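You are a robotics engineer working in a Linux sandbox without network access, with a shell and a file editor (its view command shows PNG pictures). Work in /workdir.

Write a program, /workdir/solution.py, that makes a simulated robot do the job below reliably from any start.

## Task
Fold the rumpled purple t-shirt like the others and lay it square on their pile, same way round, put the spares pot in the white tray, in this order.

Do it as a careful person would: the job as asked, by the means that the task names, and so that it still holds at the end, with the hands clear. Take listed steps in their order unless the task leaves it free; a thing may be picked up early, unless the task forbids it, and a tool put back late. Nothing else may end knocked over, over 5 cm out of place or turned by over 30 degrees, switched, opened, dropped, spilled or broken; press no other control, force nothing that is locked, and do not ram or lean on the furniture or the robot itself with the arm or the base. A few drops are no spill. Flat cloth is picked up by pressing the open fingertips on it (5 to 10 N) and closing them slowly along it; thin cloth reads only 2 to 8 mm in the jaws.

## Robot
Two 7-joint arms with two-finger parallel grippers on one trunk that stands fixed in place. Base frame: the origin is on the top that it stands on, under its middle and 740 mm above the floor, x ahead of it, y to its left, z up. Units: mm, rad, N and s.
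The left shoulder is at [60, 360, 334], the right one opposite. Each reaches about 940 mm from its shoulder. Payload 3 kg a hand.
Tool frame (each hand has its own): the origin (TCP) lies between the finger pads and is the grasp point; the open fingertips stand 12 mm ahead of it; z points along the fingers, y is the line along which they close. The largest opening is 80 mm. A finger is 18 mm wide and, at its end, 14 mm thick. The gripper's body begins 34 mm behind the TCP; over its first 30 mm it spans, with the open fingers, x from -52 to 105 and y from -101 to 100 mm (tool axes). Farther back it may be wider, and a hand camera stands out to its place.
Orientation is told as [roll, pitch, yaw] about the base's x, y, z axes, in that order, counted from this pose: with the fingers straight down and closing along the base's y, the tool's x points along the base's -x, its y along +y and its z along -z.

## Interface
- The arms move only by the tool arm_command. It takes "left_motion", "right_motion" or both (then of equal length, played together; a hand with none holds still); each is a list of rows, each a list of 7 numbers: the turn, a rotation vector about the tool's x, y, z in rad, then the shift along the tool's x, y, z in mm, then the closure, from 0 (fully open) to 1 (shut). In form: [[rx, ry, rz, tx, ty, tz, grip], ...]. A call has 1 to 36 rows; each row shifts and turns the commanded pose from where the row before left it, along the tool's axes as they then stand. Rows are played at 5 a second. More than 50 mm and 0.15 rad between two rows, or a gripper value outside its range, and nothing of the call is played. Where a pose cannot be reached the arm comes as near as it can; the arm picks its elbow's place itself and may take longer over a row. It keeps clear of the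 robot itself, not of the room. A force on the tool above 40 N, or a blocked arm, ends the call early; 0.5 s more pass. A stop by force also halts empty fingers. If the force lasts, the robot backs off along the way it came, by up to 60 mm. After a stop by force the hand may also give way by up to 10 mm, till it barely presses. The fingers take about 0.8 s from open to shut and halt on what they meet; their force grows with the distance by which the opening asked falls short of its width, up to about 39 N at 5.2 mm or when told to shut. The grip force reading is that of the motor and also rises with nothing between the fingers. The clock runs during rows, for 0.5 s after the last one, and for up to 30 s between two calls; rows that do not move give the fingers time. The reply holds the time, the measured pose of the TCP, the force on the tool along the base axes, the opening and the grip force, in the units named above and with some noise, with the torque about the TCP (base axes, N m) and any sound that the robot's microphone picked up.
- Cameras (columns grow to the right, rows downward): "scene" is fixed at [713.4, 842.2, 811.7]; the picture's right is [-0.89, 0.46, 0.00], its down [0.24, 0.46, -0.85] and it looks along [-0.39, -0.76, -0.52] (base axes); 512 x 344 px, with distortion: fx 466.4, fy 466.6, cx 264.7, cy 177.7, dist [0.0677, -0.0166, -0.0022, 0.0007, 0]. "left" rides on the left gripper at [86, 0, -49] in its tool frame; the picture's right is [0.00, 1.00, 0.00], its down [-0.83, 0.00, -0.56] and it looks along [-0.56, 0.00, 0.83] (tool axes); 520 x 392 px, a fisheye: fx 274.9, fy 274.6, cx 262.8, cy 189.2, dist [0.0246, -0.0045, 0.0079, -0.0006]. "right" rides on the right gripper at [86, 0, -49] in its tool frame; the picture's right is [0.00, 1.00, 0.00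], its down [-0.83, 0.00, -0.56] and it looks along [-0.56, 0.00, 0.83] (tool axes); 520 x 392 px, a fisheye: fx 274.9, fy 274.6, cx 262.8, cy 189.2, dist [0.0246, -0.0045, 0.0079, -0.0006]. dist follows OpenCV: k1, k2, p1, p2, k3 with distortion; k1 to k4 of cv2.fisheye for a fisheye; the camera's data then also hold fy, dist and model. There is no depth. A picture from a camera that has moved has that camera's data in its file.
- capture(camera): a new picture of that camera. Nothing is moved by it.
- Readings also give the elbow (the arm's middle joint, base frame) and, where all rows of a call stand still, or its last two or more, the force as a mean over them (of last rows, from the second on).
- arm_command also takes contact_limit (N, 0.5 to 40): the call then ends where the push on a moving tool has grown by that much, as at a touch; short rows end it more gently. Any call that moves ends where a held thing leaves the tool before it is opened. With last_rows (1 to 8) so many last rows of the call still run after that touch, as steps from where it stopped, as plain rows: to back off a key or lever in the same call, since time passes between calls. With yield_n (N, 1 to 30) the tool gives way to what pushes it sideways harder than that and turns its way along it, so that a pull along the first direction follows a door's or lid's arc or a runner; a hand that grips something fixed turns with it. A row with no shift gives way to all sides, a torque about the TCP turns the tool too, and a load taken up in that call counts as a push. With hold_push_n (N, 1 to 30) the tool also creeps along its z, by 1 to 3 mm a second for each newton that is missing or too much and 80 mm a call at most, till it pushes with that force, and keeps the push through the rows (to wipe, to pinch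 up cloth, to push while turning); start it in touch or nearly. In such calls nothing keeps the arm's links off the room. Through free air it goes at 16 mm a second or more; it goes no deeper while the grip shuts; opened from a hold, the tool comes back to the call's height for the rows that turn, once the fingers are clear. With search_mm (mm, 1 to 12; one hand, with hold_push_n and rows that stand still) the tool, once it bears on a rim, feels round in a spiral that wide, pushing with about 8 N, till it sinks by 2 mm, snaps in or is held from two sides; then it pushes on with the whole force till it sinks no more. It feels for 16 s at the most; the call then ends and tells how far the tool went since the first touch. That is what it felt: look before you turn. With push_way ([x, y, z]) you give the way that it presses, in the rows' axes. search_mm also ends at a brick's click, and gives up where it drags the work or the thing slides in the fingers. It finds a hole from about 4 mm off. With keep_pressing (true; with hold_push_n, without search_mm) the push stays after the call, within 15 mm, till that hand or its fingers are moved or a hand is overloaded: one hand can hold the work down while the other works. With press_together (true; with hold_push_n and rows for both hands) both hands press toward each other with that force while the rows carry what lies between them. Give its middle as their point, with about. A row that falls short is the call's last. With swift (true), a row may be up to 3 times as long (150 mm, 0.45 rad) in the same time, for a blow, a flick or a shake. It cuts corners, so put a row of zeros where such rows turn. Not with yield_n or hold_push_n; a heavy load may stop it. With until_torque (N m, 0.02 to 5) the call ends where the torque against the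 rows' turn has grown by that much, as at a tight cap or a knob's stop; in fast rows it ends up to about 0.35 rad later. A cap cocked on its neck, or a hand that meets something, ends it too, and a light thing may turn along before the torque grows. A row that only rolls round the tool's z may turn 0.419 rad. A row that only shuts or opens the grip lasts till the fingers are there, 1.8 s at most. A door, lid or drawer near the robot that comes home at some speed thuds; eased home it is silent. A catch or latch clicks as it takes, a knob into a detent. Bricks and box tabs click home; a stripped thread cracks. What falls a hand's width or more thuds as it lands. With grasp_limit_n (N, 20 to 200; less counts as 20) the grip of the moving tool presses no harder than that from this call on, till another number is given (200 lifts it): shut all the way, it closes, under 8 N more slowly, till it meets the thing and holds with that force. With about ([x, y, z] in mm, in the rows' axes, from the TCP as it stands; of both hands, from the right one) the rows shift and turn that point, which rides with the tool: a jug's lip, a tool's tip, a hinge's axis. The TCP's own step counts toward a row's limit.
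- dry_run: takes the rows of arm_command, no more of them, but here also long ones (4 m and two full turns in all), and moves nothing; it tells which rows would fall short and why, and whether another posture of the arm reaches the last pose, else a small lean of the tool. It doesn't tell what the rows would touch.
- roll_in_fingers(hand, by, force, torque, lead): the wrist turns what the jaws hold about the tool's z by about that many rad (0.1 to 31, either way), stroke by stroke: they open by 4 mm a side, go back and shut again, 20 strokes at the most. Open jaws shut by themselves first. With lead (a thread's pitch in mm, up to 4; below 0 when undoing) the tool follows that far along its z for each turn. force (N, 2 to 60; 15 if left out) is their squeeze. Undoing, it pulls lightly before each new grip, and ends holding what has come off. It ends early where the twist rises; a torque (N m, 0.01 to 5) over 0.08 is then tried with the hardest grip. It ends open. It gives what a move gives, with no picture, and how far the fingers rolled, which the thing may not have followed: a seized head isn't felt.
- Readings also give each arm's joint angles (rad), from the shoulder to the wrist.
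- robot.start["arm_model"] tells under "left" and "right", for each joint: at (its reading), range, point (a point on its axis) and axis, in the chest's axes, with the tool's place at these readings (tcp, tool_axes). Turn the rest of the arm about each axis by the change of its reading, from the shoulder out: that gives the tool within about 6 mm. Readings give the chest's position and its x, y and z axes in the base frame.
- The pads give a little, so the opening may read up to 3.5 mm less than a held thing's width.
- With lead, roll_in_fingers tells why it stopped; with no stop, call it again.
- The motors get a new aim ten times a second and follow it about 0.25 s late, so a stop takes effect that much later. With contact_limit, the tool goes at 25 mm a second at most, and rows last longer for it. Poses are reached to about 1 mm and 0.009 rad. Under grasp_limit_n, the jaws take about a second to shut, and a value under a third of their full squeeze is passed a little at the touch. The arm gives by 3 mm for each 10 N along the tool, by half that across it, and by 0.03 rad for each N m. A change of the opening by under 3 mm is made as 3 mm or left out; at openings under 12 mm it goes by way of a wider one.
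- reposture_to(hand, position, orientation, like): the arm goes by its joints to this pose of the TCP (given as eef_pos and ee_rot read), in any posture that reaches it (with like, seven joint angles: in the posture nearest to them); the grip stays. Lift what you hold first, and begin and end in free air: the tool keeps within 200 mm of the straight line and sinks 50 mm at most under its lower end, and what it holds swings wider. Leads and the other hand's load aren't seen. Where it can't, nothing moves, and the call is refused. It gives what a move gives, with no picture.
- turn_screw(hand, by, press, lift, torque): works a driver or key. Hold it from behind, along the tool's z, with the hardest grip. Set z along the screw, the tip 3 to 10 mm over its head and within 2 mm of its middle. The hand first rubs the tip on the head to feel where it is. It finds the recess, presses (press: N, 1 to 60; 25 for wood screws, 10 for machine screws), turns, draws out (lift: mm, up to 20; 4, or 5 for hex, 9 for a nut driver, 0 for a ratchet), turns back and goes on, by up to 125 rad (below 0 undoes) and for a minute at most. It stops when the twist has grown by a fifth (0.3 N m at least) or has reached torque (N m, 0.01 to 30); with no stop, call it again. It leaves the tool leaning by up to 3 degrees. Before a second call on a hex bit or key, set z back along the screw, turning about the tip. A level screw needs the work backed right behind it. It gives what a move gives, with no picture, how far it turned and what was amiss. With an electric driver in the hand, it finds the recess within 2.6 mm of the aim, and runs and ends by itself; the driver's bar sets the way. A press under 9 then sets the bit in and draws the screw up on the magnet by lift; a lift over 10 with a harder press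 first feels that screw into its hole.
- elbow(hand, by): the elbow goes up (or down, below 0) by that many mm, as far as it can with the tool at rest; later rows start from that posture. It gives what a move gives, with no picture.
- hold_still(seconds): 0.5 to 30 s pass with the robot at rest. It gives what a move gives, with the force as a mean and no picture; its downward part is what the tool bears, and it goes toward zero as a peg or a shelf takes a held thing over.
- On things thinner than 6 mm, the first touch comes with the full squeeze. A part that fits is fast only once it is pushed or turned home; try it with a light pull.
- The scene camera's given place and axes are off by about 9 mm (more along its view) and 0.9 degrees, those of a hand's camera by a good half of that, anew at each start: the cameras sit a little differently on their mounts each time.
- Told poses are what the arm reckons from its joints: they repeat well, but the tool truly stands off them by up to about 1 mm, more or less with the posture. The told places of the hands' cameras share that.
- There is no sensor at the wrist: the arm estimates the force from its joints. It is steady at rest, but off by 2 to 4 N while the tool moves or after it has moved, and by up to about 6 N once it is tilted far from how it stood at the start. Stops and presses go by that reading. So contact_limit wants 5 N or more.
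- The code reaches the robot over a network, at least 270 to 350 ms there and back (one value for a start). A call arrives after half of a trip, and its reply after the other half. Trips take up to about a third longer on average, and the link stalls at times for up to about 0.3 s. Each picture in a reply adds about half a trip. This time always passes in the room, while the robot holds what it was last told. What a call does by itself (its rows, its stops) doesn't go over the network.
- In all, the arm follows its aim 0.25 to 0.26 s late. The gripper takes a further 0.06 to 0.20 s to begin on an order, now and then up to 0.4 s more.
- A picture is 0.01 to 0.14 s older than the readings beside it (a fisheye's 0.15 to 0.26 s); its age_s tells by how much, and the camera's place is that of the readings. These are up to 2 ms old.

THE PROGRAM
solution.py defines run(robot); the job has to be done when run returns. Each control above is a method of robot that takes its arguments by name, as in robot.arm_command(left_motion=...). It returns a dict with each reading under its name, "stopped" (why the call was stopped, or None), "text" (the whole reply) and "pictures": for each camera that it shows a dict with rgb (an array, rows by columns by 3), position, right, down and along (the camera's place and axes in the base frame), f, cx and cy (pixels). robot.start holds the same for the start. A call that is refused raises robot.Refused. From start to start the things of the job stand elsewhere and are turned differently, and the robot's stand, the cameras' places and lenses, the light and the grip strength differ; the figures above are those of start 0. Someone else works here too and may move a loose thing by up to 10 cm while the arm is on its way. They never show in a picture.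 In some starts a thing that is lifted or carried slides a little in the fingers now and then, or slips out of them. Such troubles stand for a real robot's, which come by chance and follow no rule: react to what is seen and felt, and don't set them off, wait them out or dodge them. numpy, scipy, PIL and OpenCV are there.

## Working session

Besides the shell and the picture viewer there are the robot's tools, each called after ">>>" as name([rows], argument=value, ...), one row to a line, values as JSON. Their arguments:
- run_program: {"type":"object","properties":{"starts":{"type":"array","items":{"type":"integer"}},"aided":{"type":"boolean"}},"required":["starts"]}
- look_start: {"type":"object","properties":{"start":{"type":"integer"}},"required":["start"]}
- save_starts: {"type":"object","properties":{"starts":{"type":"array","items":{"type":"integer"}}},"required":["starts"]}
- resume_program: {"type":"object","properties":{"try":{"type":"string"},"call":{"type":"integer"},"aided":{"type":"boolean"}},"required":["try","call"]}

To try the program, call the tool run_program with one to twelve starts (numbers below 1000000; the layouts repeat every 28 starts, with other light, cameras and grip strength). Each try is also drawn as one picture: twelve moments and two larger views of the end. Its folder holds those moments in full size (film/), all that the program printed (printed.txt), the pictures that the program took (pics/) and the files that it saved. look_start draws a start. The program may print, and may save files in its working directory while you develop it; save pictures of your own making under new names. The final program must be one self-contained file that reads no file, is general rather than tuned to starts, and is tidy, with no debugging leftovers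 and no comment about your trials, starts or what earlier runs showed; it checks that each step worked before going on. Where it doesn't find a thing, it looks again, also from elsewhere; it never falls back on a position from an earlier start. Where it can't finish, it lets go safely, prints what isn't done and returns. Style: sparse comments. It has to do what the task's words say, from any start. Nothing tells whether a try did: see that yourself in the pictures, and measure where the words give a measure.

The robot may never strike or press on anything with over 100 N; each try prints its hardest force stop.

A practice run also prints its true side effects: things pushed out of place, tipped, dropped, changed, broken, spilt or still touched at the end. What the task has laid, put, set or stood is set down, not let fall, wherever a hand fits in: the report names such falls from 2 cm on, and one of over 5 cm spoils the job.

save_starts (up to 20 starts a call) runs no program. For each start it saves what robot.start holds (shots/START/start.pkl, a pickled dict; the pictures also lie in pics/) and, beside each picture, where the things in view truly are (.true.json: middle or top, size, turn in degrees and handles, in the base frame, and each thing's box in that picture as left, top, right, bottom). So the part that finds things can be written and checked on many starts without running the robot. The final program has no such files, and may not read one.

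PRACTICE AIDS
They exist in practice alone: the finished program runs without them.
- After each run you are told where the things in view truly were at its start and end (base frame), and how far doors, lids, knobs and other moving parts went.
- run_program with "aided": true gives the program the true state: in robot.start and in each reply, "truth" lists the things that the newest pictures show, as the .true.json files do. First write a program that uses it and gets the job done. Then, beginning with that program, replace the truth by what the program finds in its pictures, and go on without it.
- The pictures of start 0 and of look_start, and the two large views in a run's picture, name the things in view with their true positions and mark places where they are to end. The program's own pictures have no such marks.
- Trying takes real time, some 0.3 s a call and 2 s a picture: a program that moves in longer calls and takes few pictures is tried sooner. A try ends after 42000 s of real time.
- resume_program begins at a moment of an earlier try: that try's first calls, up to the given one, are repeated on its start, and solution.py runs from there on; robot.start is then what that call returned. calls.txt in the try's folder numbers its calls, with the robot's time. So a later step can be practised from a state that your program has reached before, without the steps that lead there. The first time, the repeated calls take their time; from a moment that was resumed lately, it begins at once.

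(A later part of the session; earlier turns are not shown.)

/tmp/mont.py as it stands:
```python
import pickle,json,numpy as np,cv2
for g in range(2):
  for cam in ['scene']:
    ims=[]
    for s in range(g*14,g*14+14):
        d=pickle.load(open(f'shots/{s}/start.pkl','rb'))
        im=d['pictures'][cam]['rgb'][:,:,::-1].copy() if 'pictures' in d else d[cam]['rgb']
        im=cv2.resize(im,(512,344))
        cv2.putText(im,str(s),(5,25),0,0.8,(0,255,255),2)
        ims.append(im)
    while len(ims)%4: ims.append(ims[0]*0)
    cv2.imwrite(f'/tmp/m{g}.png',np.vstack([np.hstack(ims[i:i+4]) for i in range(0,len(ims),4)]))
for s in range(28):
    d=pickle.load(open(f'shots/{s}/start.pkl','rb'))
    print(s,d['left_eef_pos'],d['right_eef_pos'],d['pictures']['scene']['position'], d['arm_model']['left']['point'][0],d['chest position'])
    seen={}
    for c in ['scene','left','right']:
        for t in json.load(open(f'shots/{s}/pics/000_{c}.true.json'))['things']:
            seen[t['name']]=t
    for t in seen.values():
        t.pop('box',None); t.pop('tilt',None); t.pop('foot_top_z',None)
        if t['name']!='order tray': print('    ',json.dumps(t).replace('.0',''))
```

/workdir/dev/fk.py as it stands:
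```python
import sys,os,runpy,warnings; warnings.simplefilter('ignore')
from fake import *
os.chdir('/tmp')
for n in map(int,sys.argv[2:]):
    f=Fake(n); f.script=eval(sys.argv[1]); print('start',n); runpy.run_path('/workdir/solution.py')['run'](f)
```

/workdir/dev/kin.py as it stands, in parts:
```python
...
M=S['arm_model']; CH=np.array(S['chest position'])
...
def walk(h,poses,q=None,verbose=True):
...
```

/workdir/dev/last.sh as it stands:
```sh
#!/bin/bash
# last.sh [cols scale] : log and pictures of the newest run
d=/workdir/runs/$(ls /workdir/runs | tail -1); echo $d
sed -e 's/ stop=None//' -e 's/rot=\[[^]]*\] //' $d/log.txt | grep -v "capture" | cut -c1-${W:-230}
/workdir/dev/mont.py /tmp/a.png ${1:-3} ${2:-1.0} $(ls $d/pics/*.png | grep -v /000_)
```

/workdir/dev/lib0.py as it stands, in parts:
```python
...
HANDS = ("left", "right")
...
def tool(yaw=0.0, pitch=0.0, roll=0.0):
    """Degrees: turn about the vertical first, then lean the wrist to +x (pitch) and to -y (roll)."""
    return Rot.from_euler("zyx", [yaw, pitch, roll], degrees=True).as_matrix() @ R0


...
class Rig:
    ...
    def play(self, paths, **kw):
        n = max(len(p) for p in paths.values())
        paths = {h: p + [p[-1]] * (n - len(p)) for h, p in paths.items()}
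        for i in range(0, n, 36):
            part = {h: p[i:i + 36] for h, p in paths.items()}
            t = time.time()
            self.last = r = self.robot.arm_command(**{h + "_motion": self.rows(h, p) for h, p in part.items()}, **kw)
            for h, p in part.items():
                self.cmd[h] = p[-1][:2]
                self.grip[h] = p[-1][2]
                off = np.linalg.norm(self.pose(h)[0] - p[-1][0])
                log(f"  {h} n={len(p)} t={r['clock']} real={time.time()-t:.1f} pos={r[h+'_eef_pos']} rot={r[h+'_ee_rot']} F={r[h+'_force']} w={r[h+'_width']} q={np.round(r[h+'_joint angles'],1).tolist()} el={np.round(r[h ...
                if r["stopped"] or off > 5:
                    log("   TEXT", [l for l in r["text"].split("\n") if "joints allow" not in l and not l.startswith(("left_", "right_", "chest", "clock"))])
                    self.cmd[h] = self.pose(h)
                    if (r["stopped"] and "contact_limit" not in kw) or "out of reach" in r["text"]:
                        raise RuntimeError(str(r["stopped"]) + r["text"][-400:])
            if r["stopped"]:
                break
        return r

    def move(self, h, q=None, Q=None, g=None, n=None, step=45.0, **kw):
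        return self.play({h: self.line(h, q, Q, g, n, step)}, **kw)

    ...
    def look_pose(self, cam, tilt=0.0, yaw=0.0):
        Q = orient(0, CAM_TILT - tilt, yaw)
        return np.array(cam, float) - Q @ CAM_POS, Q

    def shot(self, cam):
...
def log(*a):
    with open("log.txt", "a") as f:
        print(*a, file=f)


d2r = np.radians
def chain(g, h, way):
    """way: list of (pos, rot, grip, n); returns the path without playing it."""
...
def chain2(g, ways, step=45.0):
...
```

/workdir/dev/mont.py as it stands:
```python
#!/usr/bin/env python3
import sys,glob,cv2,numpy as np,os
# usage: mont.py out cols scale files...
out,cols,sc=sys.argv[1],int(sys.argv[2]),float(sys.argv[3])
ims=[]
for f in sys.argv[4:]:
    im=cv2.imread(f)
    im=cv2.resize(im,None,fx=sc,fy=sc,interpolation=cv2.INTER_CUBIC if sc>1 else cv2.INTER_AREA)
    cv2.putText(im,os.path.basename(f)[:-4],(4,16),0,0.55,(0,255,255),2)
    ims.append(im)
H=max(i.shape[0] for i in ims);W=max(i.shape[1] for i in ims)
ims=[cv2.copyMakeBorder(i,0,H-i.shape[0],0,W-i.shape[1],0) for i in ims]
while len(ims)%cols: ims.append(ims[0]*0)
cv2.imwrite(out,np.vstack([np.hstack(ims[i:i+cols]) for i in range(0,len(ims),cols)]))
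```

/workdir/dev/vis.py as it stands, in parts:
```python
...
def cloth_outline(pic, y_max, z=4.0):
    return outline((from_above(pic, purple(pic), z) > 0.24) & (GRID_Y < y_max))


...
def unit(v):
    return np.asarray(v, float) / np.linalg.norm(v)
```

```bash
cd /workdir; for s in 0 3; do echo == $s; sed -e 's/ stop=None//' -e 's/rot=\[[^]]*\] //' -e 's/el=\[[^]]*\] //' runs/013_start$s/log.txt | grep -v capture | tail -n +12 | cut -c1-260; done; for s in 0 3 5 6 8 9; do head -1 runs/013_start$s/log.txt; done; ls runs/013_start0/pics | grep png; python3 dev/vz.py /tmp/a.png 3 5 150 540 -100 440 1.0 $(for s in 3 0 9 5 6 8; do ls runs/013_start$s/pics/*left.png | sed -n 3p; done) $(ls runs/013_start[09]/pics/*left.png | sed -n '4p;8p')
```

```text
== 0
  right n=16 t=28.3 real=67.0 pos=[430.7, -100.8, 329.9] F=[-1.0, 1.2, -1.4] w=2.9 q=[0.1, -0.0, 0.4, 2.0, 0.2, 1.6, -1.1] off=1.1
  left n=15 t=32.3 real=53.2 pos=[229.9, 119.9, 130.5] F=[0.4, 1.4, -1.6] w=3.1 q=[1.0, -0.1, -0.2, 2.8, 0.4, 0.9, -1.1] off=0.5
  right n=15 t=32.3 real=53.2 pos=[219.6, -100.2, 80.2] F=[-0.2, -0.9, 0.4] w=2.7 q=[0.3, 0.1, 0.6, 2.8, 0.5, 0.6, -1.2] off=0.5
  left n=17 t=37.1 real=61.4 pos=[414.8, 89.4, 331.1] F=[0.2, 2.4, -0.4] w=48.1 q=[0.8, 0.0, -0.3, 2.0, 0.3, 1.6, 0.5] off=1.1
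       [[209.0, 107.0, 2.0], [213.0, -120.0, 65.0], [427.0, 133.0, 7.0], [203.0, 88.0, 7.0]] neck [242.0, 303.0, 13.0] open 0.39 top 95.0
  left n=13 t=41.2 real=48.7 pos=[415.5, 132.7, 99.3] F=[0.4, 1.1, -0.2] w=48.1 q=[0.8, 0.1, -0.2, 2.7, 0.1, 0.4, -1.1] off=0.9
  left n=11 t=55.2 real=219.9 pos=[416.3, 131.7, 14.2] F=[-3.0, 2.1, 12.6] w=3.1 q=[0.7, 0.4, -0.1, 2.6, 0.3, 0.1, -1.2] off=2.4
  left n=24 t=60.9 real=124.0 pos=[561.3, 305.2, 226.6] F=[0.3, 0.9, -2.6] w=2.9 q=[0.6, 0.3, -0.6, 1.9, 0.2, 1.5, -1.6] off=1.4
  right n=24 t=60.9 real=124.0 pos=[575.4, -17.0, 120.0] F=[0.3, 1.6, 1.2] w=2.9 q=[0.2, 0.7, 0.4, 1.7, -0.1, 1.1, -1.0] off=0.4
  left n=13 t=64.4 real=65.4 pos=[240.0, 304.7, 134.8] F=[0.9, 2.5, -2.9] w=2.9 q=[0.7, -0.4, -0.6, 3.0, -0.2, 1.0, -1.2] off=2.0
  right n=13 t=64.4 real=65.4 pos=[217.2, -17.4, 32.6] F=[0.8, 0.0, 0.0] w=2.9 q=[0.4, 0.4, 0.6, 2.7, 0.1, 0.3, -0.7] off=0.7
       [[424.0, -60.0, 4.0], [217.0, -35.0, 16.0], [238.0, 305.0, 130.0], [485.0, 247.0, -109.0]] neck [354.0, 370.0, 2.0] open 0.7 top 143.0
  left n=9 t=67.5 real=71.7 pos=[381.7, 304.4, 26.4] F=[0.8, 0.6, 0.0] w=2.9 q=[0.8, 0.3, -0.5, 2.7, 0.5, 0.5, -1.8] off=1.9
  right n=9 t=67.5 real=71.7 pos=[272.0, -17.1, 22.3] F=[0.4, 0.0, 1.5] w=2.9 q=[0.4, 0.4, 0.5, 2.6, 0.0, 0.4, -0.7] off=0.3
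  left n=18 t=72.3 real=42.9 pos=[406.4, 164.0, 340.3] F=[0.5, 2.5, -0.5] w=48.1 q=[0.8, -0.1, -0.4, 2.2, 0.2, 1.6, 0.4] off=2.9
  right n=18 t=72.3 real=42.9 pos=[450.9, -250.6, 249.3] F=[0.1, -0.4, -0.2] w=48.1 q=[-0.1, -0.2, 0.3, 2.5, 0.1, 1.0, -1.4] off=1.3
       [[431.0, -57.0, 3.0], [281.0, -34.0, 9.0], [398.0, 302.0, 12.0], [479.0, 251.0, -114.0]] neck [358.0, 372.0, 2.0] open 0.63 top 34.0
shoulder [452. 348.] over 134.0
  left n=7 t=75.3 real=2.1 pos=[454.0, 347.0, 89.7] F=[1.5, 1.0, -0.1] w=48.1 q=[0.7, 0.1, -0.6, 2.7, 0.2, 0.3, -0.1] off=2.3
  left n=11 t=84.0 real=127.1 pos=[454.8, 346.4, 14.9] F=[0.4, -0.2, 7.9] w=2.5 q=[0.4, 0.4, -0.2, 2.6, 0.7, 0.1, -0.5] off=4.1
  left n=19 t=90.7 real=90.9 pos=[406.2, 164.2, 341.2] F=[1.4, 0.9, -1.8] w=46.4 q=[2.0, 0.8, -1.8, 2.1, 0.7, 2.0, -0.2] off=2.5
       [[473.0, 14.0, 1.0], [316.0, -15.0, 9.0], [278.0, 292.0, 18.0], [418.0, 365.0, 3.0]] neck [250.0, 379.0, 13.0] open 0.57 top 41.0
tip [418. 365.] hem [473.  14.]
  left n=13 t=94.8 real=3.0 pos=[408.1, 358.5, 89.6] F=[2.4, 0.0, -0.6] w=46.4 q=[1.5, 0.2, -1.4, 2.9, 0.6, 0.3, -2.0] off=2.2
  right n=13 t=94.8 real=3.0 pos=[465.6, 25.4, 88.9] F=[-0.9, -1.3, -0.3] w=48.1 q=[0.3, 0.5, 0.4, 2.2, -0.3, 0.6, -0.6] off=1.4
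== 3
  right n=16 t=28.3 real=60.6 pos=[430.9, -99.6, 330.7] F=[1.7, 1.1, -1.1] w=2.7 q=[0.2, -0.0, 0.3, 2.0, 0.2, 1.6, -1.1] off=1.2
  left n=15 t=32.2 real=54.9 pos=[230.4, 120.0, 129.8] F=[0.6, 1.1, 0.4] w=4.2 q=[0.7, -0.1, 0.1, 2.8, 0.5, 0.9, -1.2] off=0.4
  right n=15 t=32.2 real=54.9 pos=[220.5, -99.4, 80.7] F=[2.4, 0.9, -0.9] w=2.7 q=[0.4, 0.0, 0.5, 2.8, 0.6, 0.6, -1.2] off=1.0
  left n=17 t=36.9 real=59.9 pos=[414.5, 89.7, 330.8] F=[0.1, -0.4, -0.8] w=48.3 q=[0.5, 0.0, 0.0, 2.0, 0.3, 1.6, 0.5] off=0.8
       [[209.0, 92.0, 1.0], [215.0, -122.0, 71.0], [422.0, 126.0, 6.0], [199.0, 88.0, 30.0]] neck [238.0, 299.0, 13.0] open 0.38 top 92.0
  left n=13 t=40.9 real=47.7 pos=[410.2, 125.2, 99.1] F=[-0.2, -1.0, 0.5] w=48.3 q=[0.5, 0.1, 0.1, 2.7, -0.0, 0.4, -1.0] off=1.1
  left n=11 t=49.9 real=130.4 pos=[411.1, 123.9, 14.7] F=[-1.9, -0.9, 8.8] w=3.4 q=[0.6, 0.4, 0.0, 2.6, -0.0, 0.1, -1.0] off=3.2
  left n=24 t=55.7 real=100.7 pos=[561.4, 303.9, 226.3] F=[1.0, -0.4, -1.2] w=3.0 q=[0.3, 0.3, -0.2, 1.9, 0.1, 1.5, -1.5] off=1.9
  right n=24 t=55.7 real=100.7 pos=[575.4, -16.9, 120.7] F=[1.2, -0.1, 0.1] w=2.7 q=[0.3, 0.7, 0.3, 1.7, -0.0, 1.1, -1.0] off=0.8
  left n=13 t=59.1 real=81.0 pos=[240.1, 304.3, 134.5] F=[0.7, -0.6, 1.0] w=3.0 q=[0.3, -0.4, -0.2, 3.0, 0.1, 1.0, -1.4] off=2.3
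  right n=13 t=59.1 real=81.0 pos=[216.6, -16.5, 33.1] F=[-0.6, -1.9, -0.1] w=2.7 q=[0.5, 0.3, 0.5, 2.7, 0.2, 0.3, -0.7] off=1.3
       [[422.0, -65.0, 12.0], [212.0, -39.0, 23.0], [237.0, 306.0, 129.0], [486.0, 242.0, -115.0]] neck [360.0, 364.0, 2.0] open 0.69 top 142.0
  left n=9 t=62.2 real=55.4 pos=[382.7, 303.5, 26.2] F=[-0.6, -1.2, -0.1] w=3.4 q=[0.3, 0.3, -0.1, 2.7, 0.2, 0.4, -1.6] off=3.2
  right n=9 t=62.2 real=55.4 pos=[256.8, -16.8, 22.8] F=[2.9, 1.4, 0.5] w=2.7 q=[0.5, 0.4, 0.4, 2.6, 0.1, 0.3, -0.8] off=0.8
  left n=18 t=67.0 real=43.0 pos=[405.5, 163.9, 340.9] F=[0.9, 0.5, -1.1] w=47.1 q=[0.4, -0.1, 0.0, 2.1, 0.2, 1.7, 0.4] off=2.0
  right n=18 t=67.0 real=43.0 pos=[449.9, -250.1, 249.9] F=[-0.8, -0.7, -0.9] w=47.5 q=[0.1, -0.2, 0.2, 2.5, 0.1, 1.0, -1.4] off=0.2
       [[425.0, -66.0, 12.0], [260.0, -38.0, 16.0], [388.0, 293.0, 13.0], [479.0, 241.0, -120.0]] neck [364.0, 363.0, 2.0] open 0.64 top 33.0
shoulder [452. 332.] over 140.0
  left n=7 t=70.1 real=2.1 pos=[454.2, 331.4, 89.6] F=[0.9, -1.1, 0.9] w=47.1 q=[0.2, 0.1, -0.1, 2.7, 0.1, 0.3, 0.0] off=2.3
  left n=11 t=78.9 real=153.8 pos=[455.2, 330.2, 14.6] F=[-1.0, -2.5, 8.2] w=3.8 q=[0.1, 0.4, -0.0, 2.7, 0.1, 0.1, -0.0] off=4.3
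  left n=18 t=88.7 real=186.5 pos=[269.5, 330.7, 105.0] F=[0.1, -0.6, -1.1] w=32.3 q=[2.3, 1.0, -1.7, 3.0, 1.2, 1.2, -0.7] off=318.3
   TEXT ["left hand out of reach, approached as far as the arm can: row 11 (row 11: the arm would meet the robot's body; short by 14.0 mm and 0.0 rad)"]
variant {'xr': 262, 'flap': 50, 'yaw': 0}
variant {'xr': 262, 'flap': 35, 'yaw': 0}
variant {'xr': 290, 'flap': 35, 'yaw': 0}
variant {'xr': 290, 'flap': 50, 'yaw': -30}
variant {'xr': 310, 'flap': 35, 'yaw': -30}
variant {'xr': 275, 'flap': 42, 'yaw': -30}
000_left.png
000_right.png
000_scene.png
005_right.png
008_right.png
015_left.png
023_scene.png
027_left.png
033_left.png
```

View /tmp/a.png

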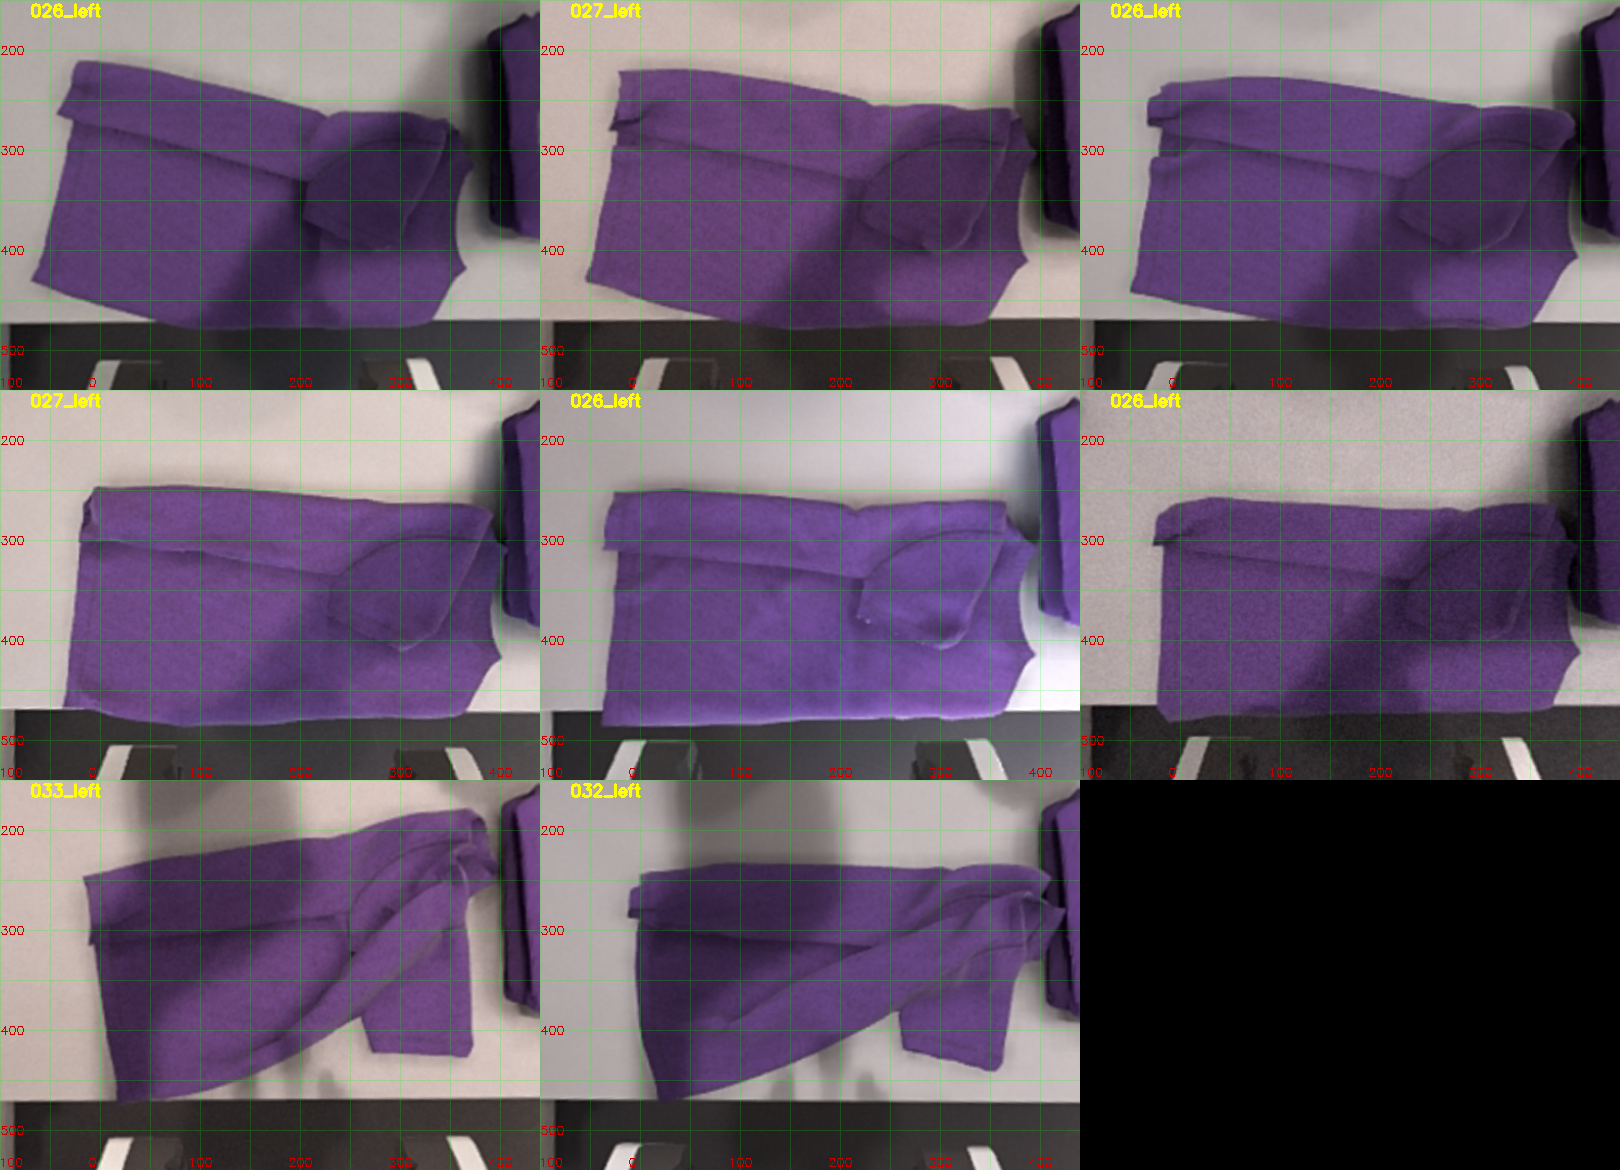

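```bash
cd /workdir/dev; cat runs 2>/dev/null; cat ../runs/013_start3/calls.txt | tr '\n' ';'; python3 - <<'EOF'
import kin,numpy as np
from kin import *
print(np.round(M['left']['range'],2).tolist())
def aim(f,x):
    z=np.array(f,float);z/=np.linalg.norm(z);x=np.array(x,float);x-=z*(x@z);x/=np.linalg.norm(x)
    return np.stack([x,np.cross(z,x),z],1)
q=np.array([0.4,-0.1,0,2.1,.2,1.7,.4])
f=np.array([-.64,-.77,-.15]); P=np.array([482,255,-100.])
Q=aim(f,[0,0,-1])
Rz=lambda a:Rot.from_euler('z',a,degrees=True).as_matrix()
walk('left',[([560,330,200],tool(-90,20)),([620,380,0],tool(-120,30,-50)),(P-f*110,Q),(P,Q),([560,260,-50],Q@Rz(45)),([570,270,60],aim([-.3,-.9,-.4],[0,0,-1])@Rz(110)),([460,280,150],tool(90,0,-45)),([380,290,100],tool(90,0,-30)),([320,290,30],tool(90,10,-20))],q)
EOF
```

```text
1 4.8 s arm_command;2 13.9 s arm_command;3 18.1 s arm_command;4 18.5 s capture;5 20.7 s arm_command;6 21.1 s capture;7 24.3 s arm_command;8 28.3 s arm_command;9 32.2 s arm_command;10 36.9 s arm_command;11 37.3 s capture;12 40.9 s arm_command;13 49.9 s arm_command;14 55.7 s arm_command;15 59.1 s arm_command;16 59.4 s capture;17 62.2 s arm_command;18 67.0 s arm_command;19 67.4 s capture;20 70.1 s arm_command;21 78.9 s arm_command;22 88.7 s arm_command;[[-2.86, 2.86], [-1.73, 1.73], [-2.86, 2.86], [0.1, 3.04], [-2.86, 2.86], [-0.58, 3.12], [-3.65, 2.08]]
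left [560. 330. 200.] [-0.3  0.  -0.9] err 0 worst 0 [ 0.19  0.23 -0.15  2.09  0.05  1.18 -1.55] upper [129. 346. 642.] wrist [548. 332. 425.]
left [620. 380.   0.] [-0.5 -0.7 -0.6] err 0 worst 0 [-0.29  1.04  0.08  1.41  0.5   1.53 -2.81] upper [321. 439. 494.] wrist [666. 506. 181.]
left [552. 340. -84.] [-0.6 -0.8 -0.1] err 0 worst 0 [-0.34  1.43  0.14  1.13  0.54  1.85 -2.72] upper [355. 465. 380.] wrist [648. 511.  27.]
left [ 482.  255. -100.] [-0.6 -0.8 -0.1] err 0 worst 0 [-0.27  1.28  0.18  1.55  0.61  1.58 -2.82] upper [351. 441. 426.] wrist [583. 421.  13.]
left [560. 260. -50.] [-0.6 -0.8 -0.1] err 0 worst 0 [-0.38  1.33  0.34  1.32  0.49  1.7  -3.39] upper [346. 472. 410.] wrist [649. 438.  56.]
left [570. 270.  60.] [-0.3 -0.9 -0.4] err 0 worst 0 [-1.32  1.67  1.23  1.95 -0.55  1.13 -3.62] upper [139. 665. 303.] wrist [546. 474. 151.]
left [460. 280. 150.] [ 0.  -0.7 -0.7] err 46 worst 46 [-1.73  1.71  1.39  2.68 -1.47  1.02 -3.63] upper [ 11. 669. 291.] wrist [379. 412. 276.]
left [380. 290. 100.] [ 0.  -0.5 -0.9] err 25 worst 33 [-1.69  0.9   1.25  2.84 -1.53  0.37 -3.63] upper [ 31. 605. 531.] wrist [316. 426. 250.]
left [320. 290.  30.] [-0.2 -0.3 -0.9] err 15 worst 16 [-1.4   0.79  0.96  2.85 -1.56  0.4  -3.63] upper [ 97. 582. 556.] wrist [296. 412. 204.]
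```

```bash
cd /workdir/dev; cat >> lib0.py <<'EOF'


def aim(fingers, camera):
    z = np.array(fingers, float) / np.linalg.norm(fingers)
    x = np.array(camera, float) - z * (z @ camera)
    x /= np.linalg.norm(x)
    return np.stack([x, np.cross(z, x), z], 1)


def spun(Q, deg):
    return Q @ Rot.from_euler("z", deg, degrees=True).as_matrix()


def run(robot):
    try:
        main(robot)
    except Exception:
        import traceback
        log(traceback.format_exc()[-500:])


def pinch(g, goals, z=12.3):
    ways = [{h: ([*p, 40],) for h, p in goals.items()}, {**{h: ([*p, 21],) for h, p in goals.items()}, "n": 2}, {**{h: ([*p, z],) for h, p in goals.items()}, "n": 3}, {**{h: (None, None, 1.0) for h in goals}, "n": 2}]
    paths = chain2(g, ways)
    g.play({h: paths[h] for h in goals})
EOF
sed -i 's/raise RuntimeError(str(r\["stopped"\]) + r\["text"\]\[-400:\])/raise RuntimeError("stopped")/' lib0.py
cat > e10.py <<'EOF'


def main(robot):
    g = Rig(robot)
    g.grip = {h: 0.4 for h in HANDS}
    g.shot("left")
    T = g.truth
    tip, hem, neck = (np.array(v) for v in (T["own_corners"][3], T["own_corners"][0], T["neck"]))
    d = (neck - hem)[:2]
    a = np.arctan2(d[1], d[0]) - np.arctan2(140, 411)
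    U = np.array([np.cos(a), np.sin(a)]); V = np.array([U[1], -U[0]])
    at = lambda u, v: neck[:2] + u * U + v * V
    f = unit([-0.6, -0.8, 0])
    Q = aim(f, [0, 0, 1])
    P = tip + [0, 0, 14]
    hp = hem[:2] + 14 * U - 8 * V
    g.play(chain2(g, [{"left": ([600, 330, 200], tool(40, 20), 0.0), "right": ([*hp, 90], tool(90))}, {"left": ([600, 380, 0], aim([-.5, -.7, -.4], [0, 0, 1]))}, {"left": (P - 110 * f, Q)}]))
    g.shot("left")
    g.play({"left": chain(g, "left", [(P + 3 * f, None, None, 5)])})
    g.shot("left")
    g.move("left", None, None, 1.0, 1)
    pinch(g, {"right": hp})
    e = at(-62, -30); r = at(-397, 45); fl = at(-62, 95); fr = at(-397, 85)
    ways = [{"left": ([545, P[1] - 5, -85], spun(Q, 20))},
            {"left": ([590, P[1] - 5, -20], spun(aim([-.5, -.85, -.1], [0, 0, 1]), 60))},
            {"left": ([570, P[1], 70], spun(aim([-.3, -.9, -.3], [0, 0, 1]), 110)), "right": ([*(hp - 3 * V), 28],)},
            {"left": ([500, P[1] + 15, 125], tool(-90, 25, -50)), "right": ([*(hp - 15 * V), 42],)},
            {"left": ([*fl, 135], tool(-90, 10, -30)), "right": ([*fr, 50],)},
            {"left": ([*(fl + e) / 2, 110], tool(-90, 10, -15)), "right": ([*(fr + r) / 2, 42], tool(90, -8))},
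            {"left": ([*e, 40], tool(-90, 5)), "right": ([*r, 26], tool(90, -15))}]
    g.play(chain2(g, ways[:4], step=35))
    g.shot("scene"); g.shot("left")
    g.play(chain2(g, ways[4:], step=30))
    look = g.look_pose([360, 165, 430])
    g.play(chain2(g, [{"left": (None, None, 0.6), "right": (None, None, 0.6), "n": 2}, {h: (g.cmd[h][0] + [10, 0, 90],) for h in HANDS},
                      {"left": look + (0.4,), "right": ([450, -250, 250], tool(90, 10), 0.4)}]))
    g.shot("left")
EOF
cat lib0.py cam.py vis.py e10.py > ../solution.py
python3 fk.py "[dict(own_corners=[[425,-66,12],[0,0,0],[0,0,0],[479,241,-120]],neck=[364,363,2])]" 3; tail -5 /tmp/log.txt | cut -c1-250
```

```text
start 3
2 t=6 l [545, 329, -106] r [420, -51, 90] l:j2=25 r:back=-41
4 t=8 l [477, 239, -106] l:table:h4=-27
6 t=10 l [477, 239, -106] l:table:h4=-27
7 t=12 r [420, -51, 12] l:table:h4=-27
8 t=18 l [500, 256, 125] r [405, -48, 42] l:table:h4=-19
11 t=22 l [323, 308, 40] r [334, -35, 26] l:j4=7
12 t=26 l [404, 165, 341] r [450, -250, 250] l:j4=5 r:side=24
  right n=11 t=22.0 real=0.0 pos=[334.4, -35.4, 26.0] rot=[-0.261803522840767, 7.334059801689108e-07, 1.5707934573858355] F=[0, 0, 0] w=3 q=[1.4, 0.5, -0.6, 2.6, -0.6, -0.1, 0.0] el=[133.0, -166.0, 587.0] off=0.0 stop=None
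  left n=18 t=26.4 real=0.1 pos=[403.9, 165.0, 341.3] rot=[-1.506903430719382e-07, 0.5935480633847052, -2.06779778482041e-06] F=[0, 0, 0] w=48.0 q=[-1.9, 0.2, 2.4, 2.2, 0.1, 1.6, 0.5] el=[116.0, 378.0, 655.0] off=0.0 stop=None
  right n=18 t=26.4 real=0.1 pos=[450.0, -250.0, 250.0] rot=[0.17452357349868253, 3.053160904098462e-07, 1.5707984509310982] F=[0, 0, 0] w=48.0 q=[1.1, -0.3, -0.9, 2.5, -0.2, 1.0, -1.1] el=[94.0, -439.0, 649.0] off=0.0 stop=None
  capture left real=0.0
       [[334.0, 13.0, 3.0], [273.0, 9.0, 2.0], [275.0, 83.0, 1.0], [270.0, -110.0, 2.0]] neck [222.0, 0.0, 2.0] open 0.22 top 65.0
```

>>> resume_program(try="013_start3", call=18, aided=true)

```text
start 3: the program ran to its end; ended at 104 s after 13 calls; force stops 0; side effects: none; picture: runs/014_start3/film.png
truly, at the start (base frame, mm): purple t-shirt middle [279.0, 13.0, 22.0], its own corners (two of the hem, then the upper outer ends) [[334.0, 13.0, 3.0], [273.0, 9.0, 2.0], [275.0, 83.0, 1.0], [270.0, -110.0, 2.0]], the middle of its top edge [222.0, 0.0, 2.0], 22% lying open; spares pot middle [64.0, -194.0, 17.0], turned -101.0 degrees; order tray top [256.0, -355.0, 4.0], turned 148.0 degrees; white tray middle [256.0, -355.0, 11.0], turned 148.0 degrees
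truly, at the end (base frame, mm): purple t-shirt middle [331.0, 199.0, 9.0], its own corners (two of the hem, then the upper outer ends) [[308.0, 11.0, 17.0], [299.0, -27.0, 18.0], [402.0, 300.0, 11.0], [310.0, 317.0, 48.0]], the middle of its top edge [378.0, 370.0, 2.0], 42% lying open; spares pot middle [64.0, -194.0, 17.0], turned -101.0 degrees; order tray top [256.0, -355.0, 4.0], turned 148.0 degrees; white tray middle [256.0, -355.0, 11.0], turned 148.0 degrees
```

```bash
cd /workdir; W=200 dev/last.sh 3 1.0
```

```text
/workdir/runs/014_start3
       [[425.0, -66.0, 12.0], [260.0, -38.0, 16.0], [388.0, 293.0, 13.0], [479.0, 241.0, -120.0]] neck [364.0, 363.0, 2.0] open 0.64 top 33.0
  left n=19 t=72.3 real=3.1 pos=[547.2, 328.1, -105.9] F=[2.3, -2.1, 0.8] w=80.2 q=[-0.3, 1.6, 0.1, 0.9, 0.7, 2.0, 0.4] el=[359.0, 450.0, 238.0] off=2.4
  right n=19 t=72.3 real=3.1 pos=[421.7, -51.3, 89.2] F=[-1.0, -1.0, -0.9] w=47.5 q=[0.4, 0.3, 0.3, 2.5, -0.2, 0.4, -0.7] el=[203.0, -279.0, 616.0] off=2.2
       [[425.0, -66.0, 12.0], [260.0, -38.0, 16.0], [388.0, 293.0, 13.0], [479.0, 241.0, -120.0]] neck [364.0, 363.0, 2.0] open 0.64 top 33.0
  left n=5 t=74.7 real=1.3 pos=[478.6, 238.2, -106.0] F=[2.4, 1.3, 0.3] w=80.2 q=[-0.2, 1.4, 0.1, 1.4, 0.7, 1.7, 0.3] el=[380.0, 422.0, 315.0] off=1.5
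       [[425.0, -66.0, 12.0], [260.0, -38.0, 16.0], [388.0, 293.0, 13.0], [479.0, 241.0, -120.0]] neck [364.0, 363.0, 2.0] open 0.64 top 33.0
  left n=1 t=76.9 real=7.9 pos=[478.3, 238.3, -106.3] F=[2.5, 1.4, 0.3] w=2.7 q=[-0.2, 1.4, 0.1, 1.4, 0.7, 1.7, 0.3] el=[380.0, 422.0, 314.0] off=1.2
  right n=9 t=85.0 real=62.7 pos=[422.3, -50.2, 14.9] F=[-3.3, -0.3, 7.7] w=3.4 q=[0.4, 0.5, 0.2, 2.4, -0.4, 0.3, -0.6] el=[253.0, -250.0, 573.0] off=3.7
  left n=25 t=91.0 real=54.2 pos=[501.4, 256.0, 124.0] F=[2.5, -0.5, -0.7] w=2.7 q=[-0.6, 0.5, 0.6, 2.2, 0.5, 1.2, -2.2] el=[254.0, 446.0, 582.0] off=1.7
  right n=25 t=91.0 real=54.2 pos=[406.7, -48.7, 41.2] F=[0.3, -0.7, 0.1] w=3.4 q=[0.4, 0.4, 0.2, 2.5, -0.3, 0.3, -0.6] el=[232.0, -260.0, 593.0] off=2.0
       [[407.0, -64.0, 38.0], [277.0, -43.0, 18.0], [403.0, 289.0, 13.0], [503.0, 251.0, 136.0]] neck [380.0, 361.0, 2.0] open 0.59 top 136.0
       [[407.0, -64.0, 38.0], [277.0, -43.0, 18.0], [403.0, 289.0, 13.0], [503.0, 251.0, 136.0]] neck [380.0, 361.0, 2.0] open 0.59 top 136.0
  left n=11 t=95.4 real=33.2 pos=[324.0, 306.2, 38.3] F=[0.5, -3.8, 1.4] w=2.7 q=[-0.2, 0.1, 0.3, 3.0, -0.4, 0.1, -1.1] el=[185.0, 363.0, 636.0] off=2.5
  right n=11 t=95.4 real=33.2 pos=[336.5, -35.6, 25.1] F=[-0.7, 2.4, 0.7] w=3.0 q=[1.3, 0.4, -0.5, 2.6, -1.0, -0.0, 0.3] el=[149.0, -175.0, 588.0] off=2.3
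  left n=18 t=103.3 real=43.4 pos=[404.7, 164.5, 340.9] F=[-0.7, 0.5, -0.2] w=48.6 q=[1.9, 0.9, -1.9, 2.1, 0.7, 2.0, -0.2] el=[57.0, 122.0, 558.0] off=1.0
  right n=18 t=103.3 real=43.4 pos=[450.1, -250.9, 250.4] F=[-1.0, -0.3, -0.4] w=48.3 q=[0.9, -0.3, -0.7, 2.5, -0.1, 1.0, -1.2] el=[84.0, -413.0, 655.0] off=1.0
       [[308.0, 11.0, 17.0], [299.0, -27.0, 18.0], [402.0, 300.0, 11.0], [310.0, 317.0, 48.0]] neck [378.0, 370.0, 2.0] open 0.42 top 48.0
```

View /tmp/a.png

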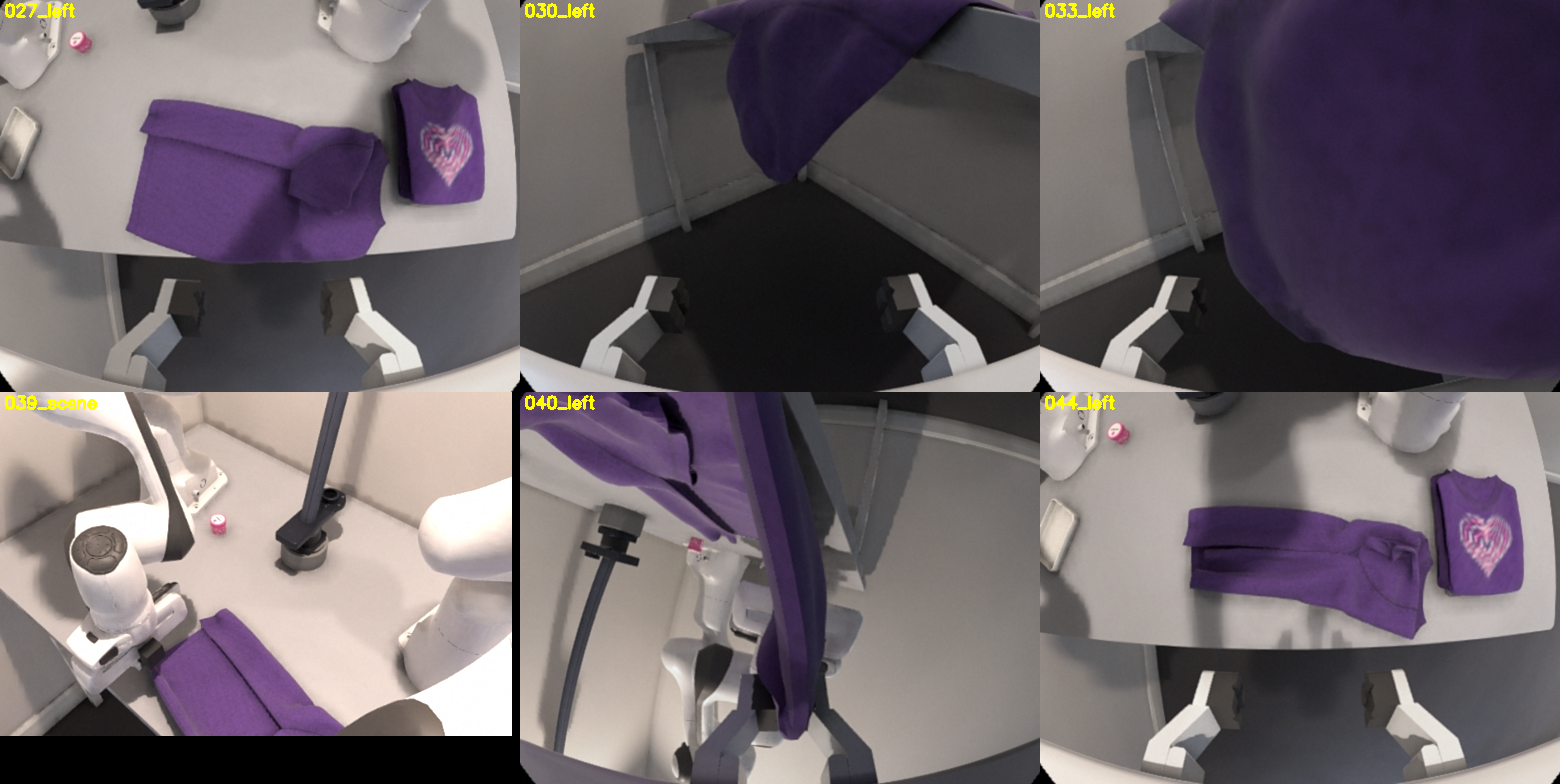

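```bash
cd /workdir; python3 dev/vz.py /tmp/a.png 1 8 180 500 -100 620 1.6 runs/014_start3/pics/044_left.png; cat runs/014_start3/calls.txt | tail -13 | tr '\n' ';'
```

```text
19 67.3 s capture;20 72.3 s arm_command;21 72.6 s capture;22 74.7 s arm_command;23 75.0 s capture;24 76.9 s arm_command;25 85.0 s arm_command;26 91.0 s arm_command;27 91.4 s capture;28 91.9 s capture;29 95.4 s arm_command;30 103.3 s arm_command;31 103.7 s capture;
```

View /tmp/a.png

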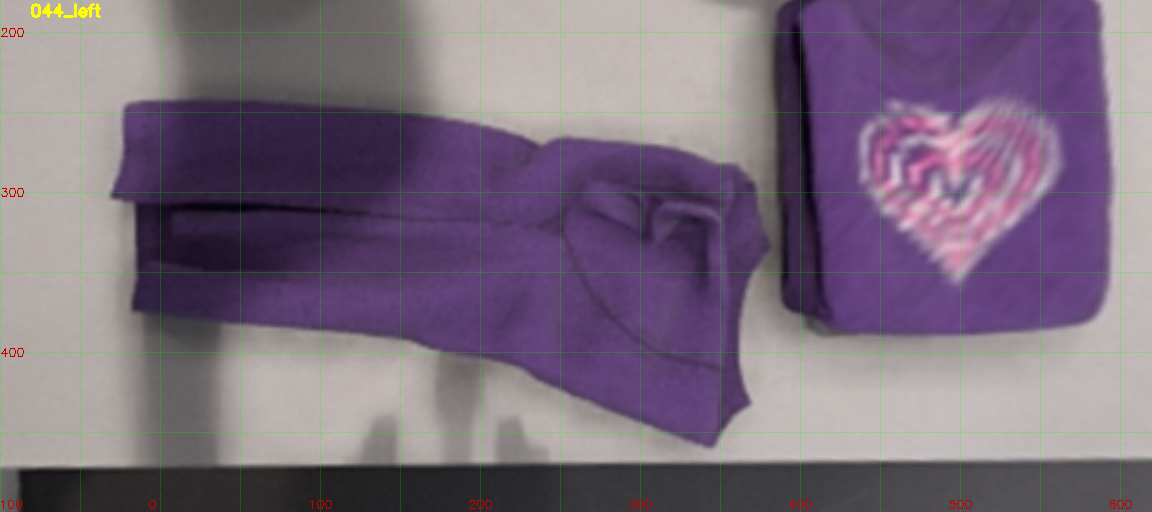

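```bash
cd /workdir/dev; cat > e11.py <<'EOF'


def far_flap(g):
    T = g.truth
    tip, hem, neck = (np.array(v) for v in (T["own_corners"][3], T["own_corners"][0], T["neck"]))
    d = (neck - hem)[:2]
    a = np.arctan2(d[1], d[0]) - np.arctan2(140, 411)
    U = np.array([np.cos(a), np.sin(a)]); V = np.array([U[1], -U[0]])
    at = lambda u, v: neck[:2] + u * U + v * V
    f = unit([-0.6, -0.8, 0])
    Q = aim(f, [0, 0, 1])
    P = tip + [0, 0, 14]
    hp = hem[:2] + 14 * U - 8 * V
    g.play(chain2(g, [{"left": ([600, 330, 200], tool(40, 20), 0.0), "right": ([*hp, 90], tool(90))}, {"left": ([600, 380, 0], aim([-.5, -.7, -.4], [0, 0, 1]))}, {"left": (P - 110 * f, Q)}]))
    g.play({"left": chain(g, "left", [(P + 3 * f, None, None, 5), (None, None, 1.0, 1)])})
    pinch(g, {"right": hp})
    L = -P[2] - 12
    u = (np.array([475 - P[2], P[1]]) - neck[:2]) @ U - 8
    log("u", u, "L", L)
    arc = lambda deg, dy: [474 + L * np.sin(d2r(deg)), P[1] + dy, -L * np.cos(d2r(deg))]
    e = at(u, -22); r = at(-397, 55); fl = at(u, 92); fr = at(-397, 92)
    ways = [{"left": (arc(40, 0), spun(Q, 25))},
            {"left": (arc(85, 0), spun(aim([-.5, -.85, -.1], [0, 0, 1]), 65))},
            {"left": (arc(130, 3), spun(aim([-.3, -.9, -.3], [0, 0, 1]), 110)), "right": ([*(hp - 3 * V), 24],)},
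            {"left": (np.array(arc(170, 12)) + [0, 0, 10], tool(-90, 25, -50)), "right": ([*(hp - 15 * V), 36],)},
            {"left": ([*fl, 125], tool(-90, 10, -40)), "right": ([*fr, 44],)},
            {"left": ([*(fl + e) / 2, 108], tool(-90, 0, -35)), "right": ([*(fr + r) / 2, 40], tool(90, -8))},
            {"left": ([*e, 58], tool(-90, -5, -35)), "right": ([*r, 28], tool(90, -15))}]
    g.play(chain2(g, ways, step=35))
    look = g.look_pose([360, 165, 430])
    g.play(chain2(g, [{"left": (None, None, 0.6), "right": (None, None, 0.6), "n": 1}, {h: (g.cmd[h][0] + [20, 0, 90],) for h in HANDS},
                      {"left": ([420, 230, 220], tool(-80, 20), 0.4), "right": ([450, -250, 250], tool(90, 10), 0.4)}, {"left": look}]))


def half(g):
    o = cloth_outline(g.shot("left"), 385, 8)
    neck = np.array(g.truth["neck"][:2])
    low = o[o[:, 1] < o[:, 1].min() + 60]
    U = unit(neck - (low.max(0) + low.min(0)) / 2); V = np.array([U[1], -U[0]])
    at = lambda u, v=0: neck + u * U + v * V
    mid = o[np.abs((o - neck) @ V) < 10]
    uh = ((mid - neck) @ U).min()
    yaw = np.degrees(np.arctan2(-U[0], U[1]))
    log("hem u", uh, "yaw", yaw)
    p = at(uh + 6)
    g.move("left", [*p, 80], tool(yaw))
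    pinch(g, {"left": p})
    g.play({"left": chain(g, "left", [([*at(uh + 25), 55],), ([*at(uh + 90), 110], tool(yaw, 0, -10)), ([*at(uh + 190), 140], tool(yaw, 10, -20))])})
    g.shot("right"); g.shot("scene")
    look = g.look_pose([360, 230, 400])
    g.play({"left": chain(g, "left", [([*at(-110), 115], tool(yaw, 20, -20)), ([*at(-48), 62], tool(yaw, 20, -15)), (None, None, 0.55, 1), ([*(at(-40) + [30, 0]), 150],), look + (0.2,)])})
    o = cloth_outline(g.shot("left"), 385, 12)
    return neck, U, V, o, yaw


def main(robot):
    g = Rig(robot)
    g.grip = {h: 0.4 for h in HANDS}
    g.shot("left")
    far_flap(g)
    g.move("right", [480, -130, 200], aim([-.35, .85, -.4], [0, 0, 1]) if 0 else tool(-60, 0, 20))
    neck, U, V, o, yaw = half(g)
    uv = np.stack([(o - neck) @ U, (o - neck) @ V], 1)
    uf = uv[np.abs(uv[:, 1]) < 40, 0].min()
    near = uv[uv[:, 0] < uf + 50]
    vm = (near[:, 1].min() + near[:, 1].max()) / 2
    log("fold u", uf, "vm", vm, "width", np.ptp(near[:, 1]))
    p = neck + (uf + 14) * U + vm * V
    g.move("left", [*p, 80], tool(yaw))
    g.play({"left": chain(g, "left", [([*p, 45],), ([*p, 14], None, None, 6)])})
    g.play({"left": chain(g, "left", [(None, None, 1.0, 2)])})
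    g.play({"left": chain(g, "left", [([*(p + 15 * U), 70],), ([*(p + 70 * U), 180], tool(yaw, 10)), ([*(p + 100 * U + [40, 0]), 310], tool(yaw, 20))])})
    g.shot("right"); g.shot("scene")
    g.play({"left": chain(g, "left", [([400, 485, 320], tool(-90, 35)), ([250, 485, 300], tool(-90, 50))])})
    g.shot("right"); g.shot("left")
    g.play({"left": chain(g, "left", [([245, 485, 235], tool(-90, 50)), ([290, 485, 170], tool(-90, 50)), ([345, 485, 110], tool(-90, 50)), ([378, 485, 68], tool(-90, 50))])})
    g.shot("right")
    g.play({"left": chain(g, "left", [(None, None, 0.55, 1), ([425, 485, 110],), ([440, 485, 200], tool(-70, 35)), g.look_pose([350, 485, 400])])})
    g.shot("left"); g.shot("right")
EOF
cat lib0.py cam.py vis.py e11.py > ../solution.py
```

```text
(no output)
```

>>> resume_program(try="013_start3", call=18, aided=true)

```text
start 3: the program ran to its end; ended at 143 s after 29 calls; force stops 0; side effects: none; picture: runs/015_start3/film.png
truly, at the start (base frame, mm): purple t-shirt middle [279.0, 13.0, 22.0], its own corners (two of the hem, then the upper outer ends) [[334.0, 13.0, 3.0], [273.0, 9.0, 2.0], [275.0, 83.0, 1.0], [270.0, -110.0, 2.0]], the middle of its top edge [222.0, 0.0, 2.0], 22% lying open; spares pot middle [64.0, -194.0, 17.0], turned -101.0 degrees; order tray top [256.0, -355.0, 4.0], turned 148.0 degrees; white tray middle [256.0, -355.0, 11.0], turned 148.0 degrees
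truly, at the end (base frame, mm): purple t-shirt middle [306.0, 481.0, 65.0], its own corners (two of the hem, then the upper outer ends) [[275.0, 461.0, 64.0], [243.0, 491.0, 43.0], [256.0, 426.0, 60.0], [242.0, 514.0, 66.0]], the middle of its top edge [211.0, 451.0, 43.0], 22% lying open; spares pot middle [64.0, -194.0, 17.0], turned -101.0 degrees; order tray top [256.0, -355.0, 4.0], turned 148.0 degrees; folded purple t-shirt middle [275.0, 485.0, 31.0], turned 91.0 degrees; white tray middle [256.0, -355.0, 11.0], turned 148.0 degrees
```

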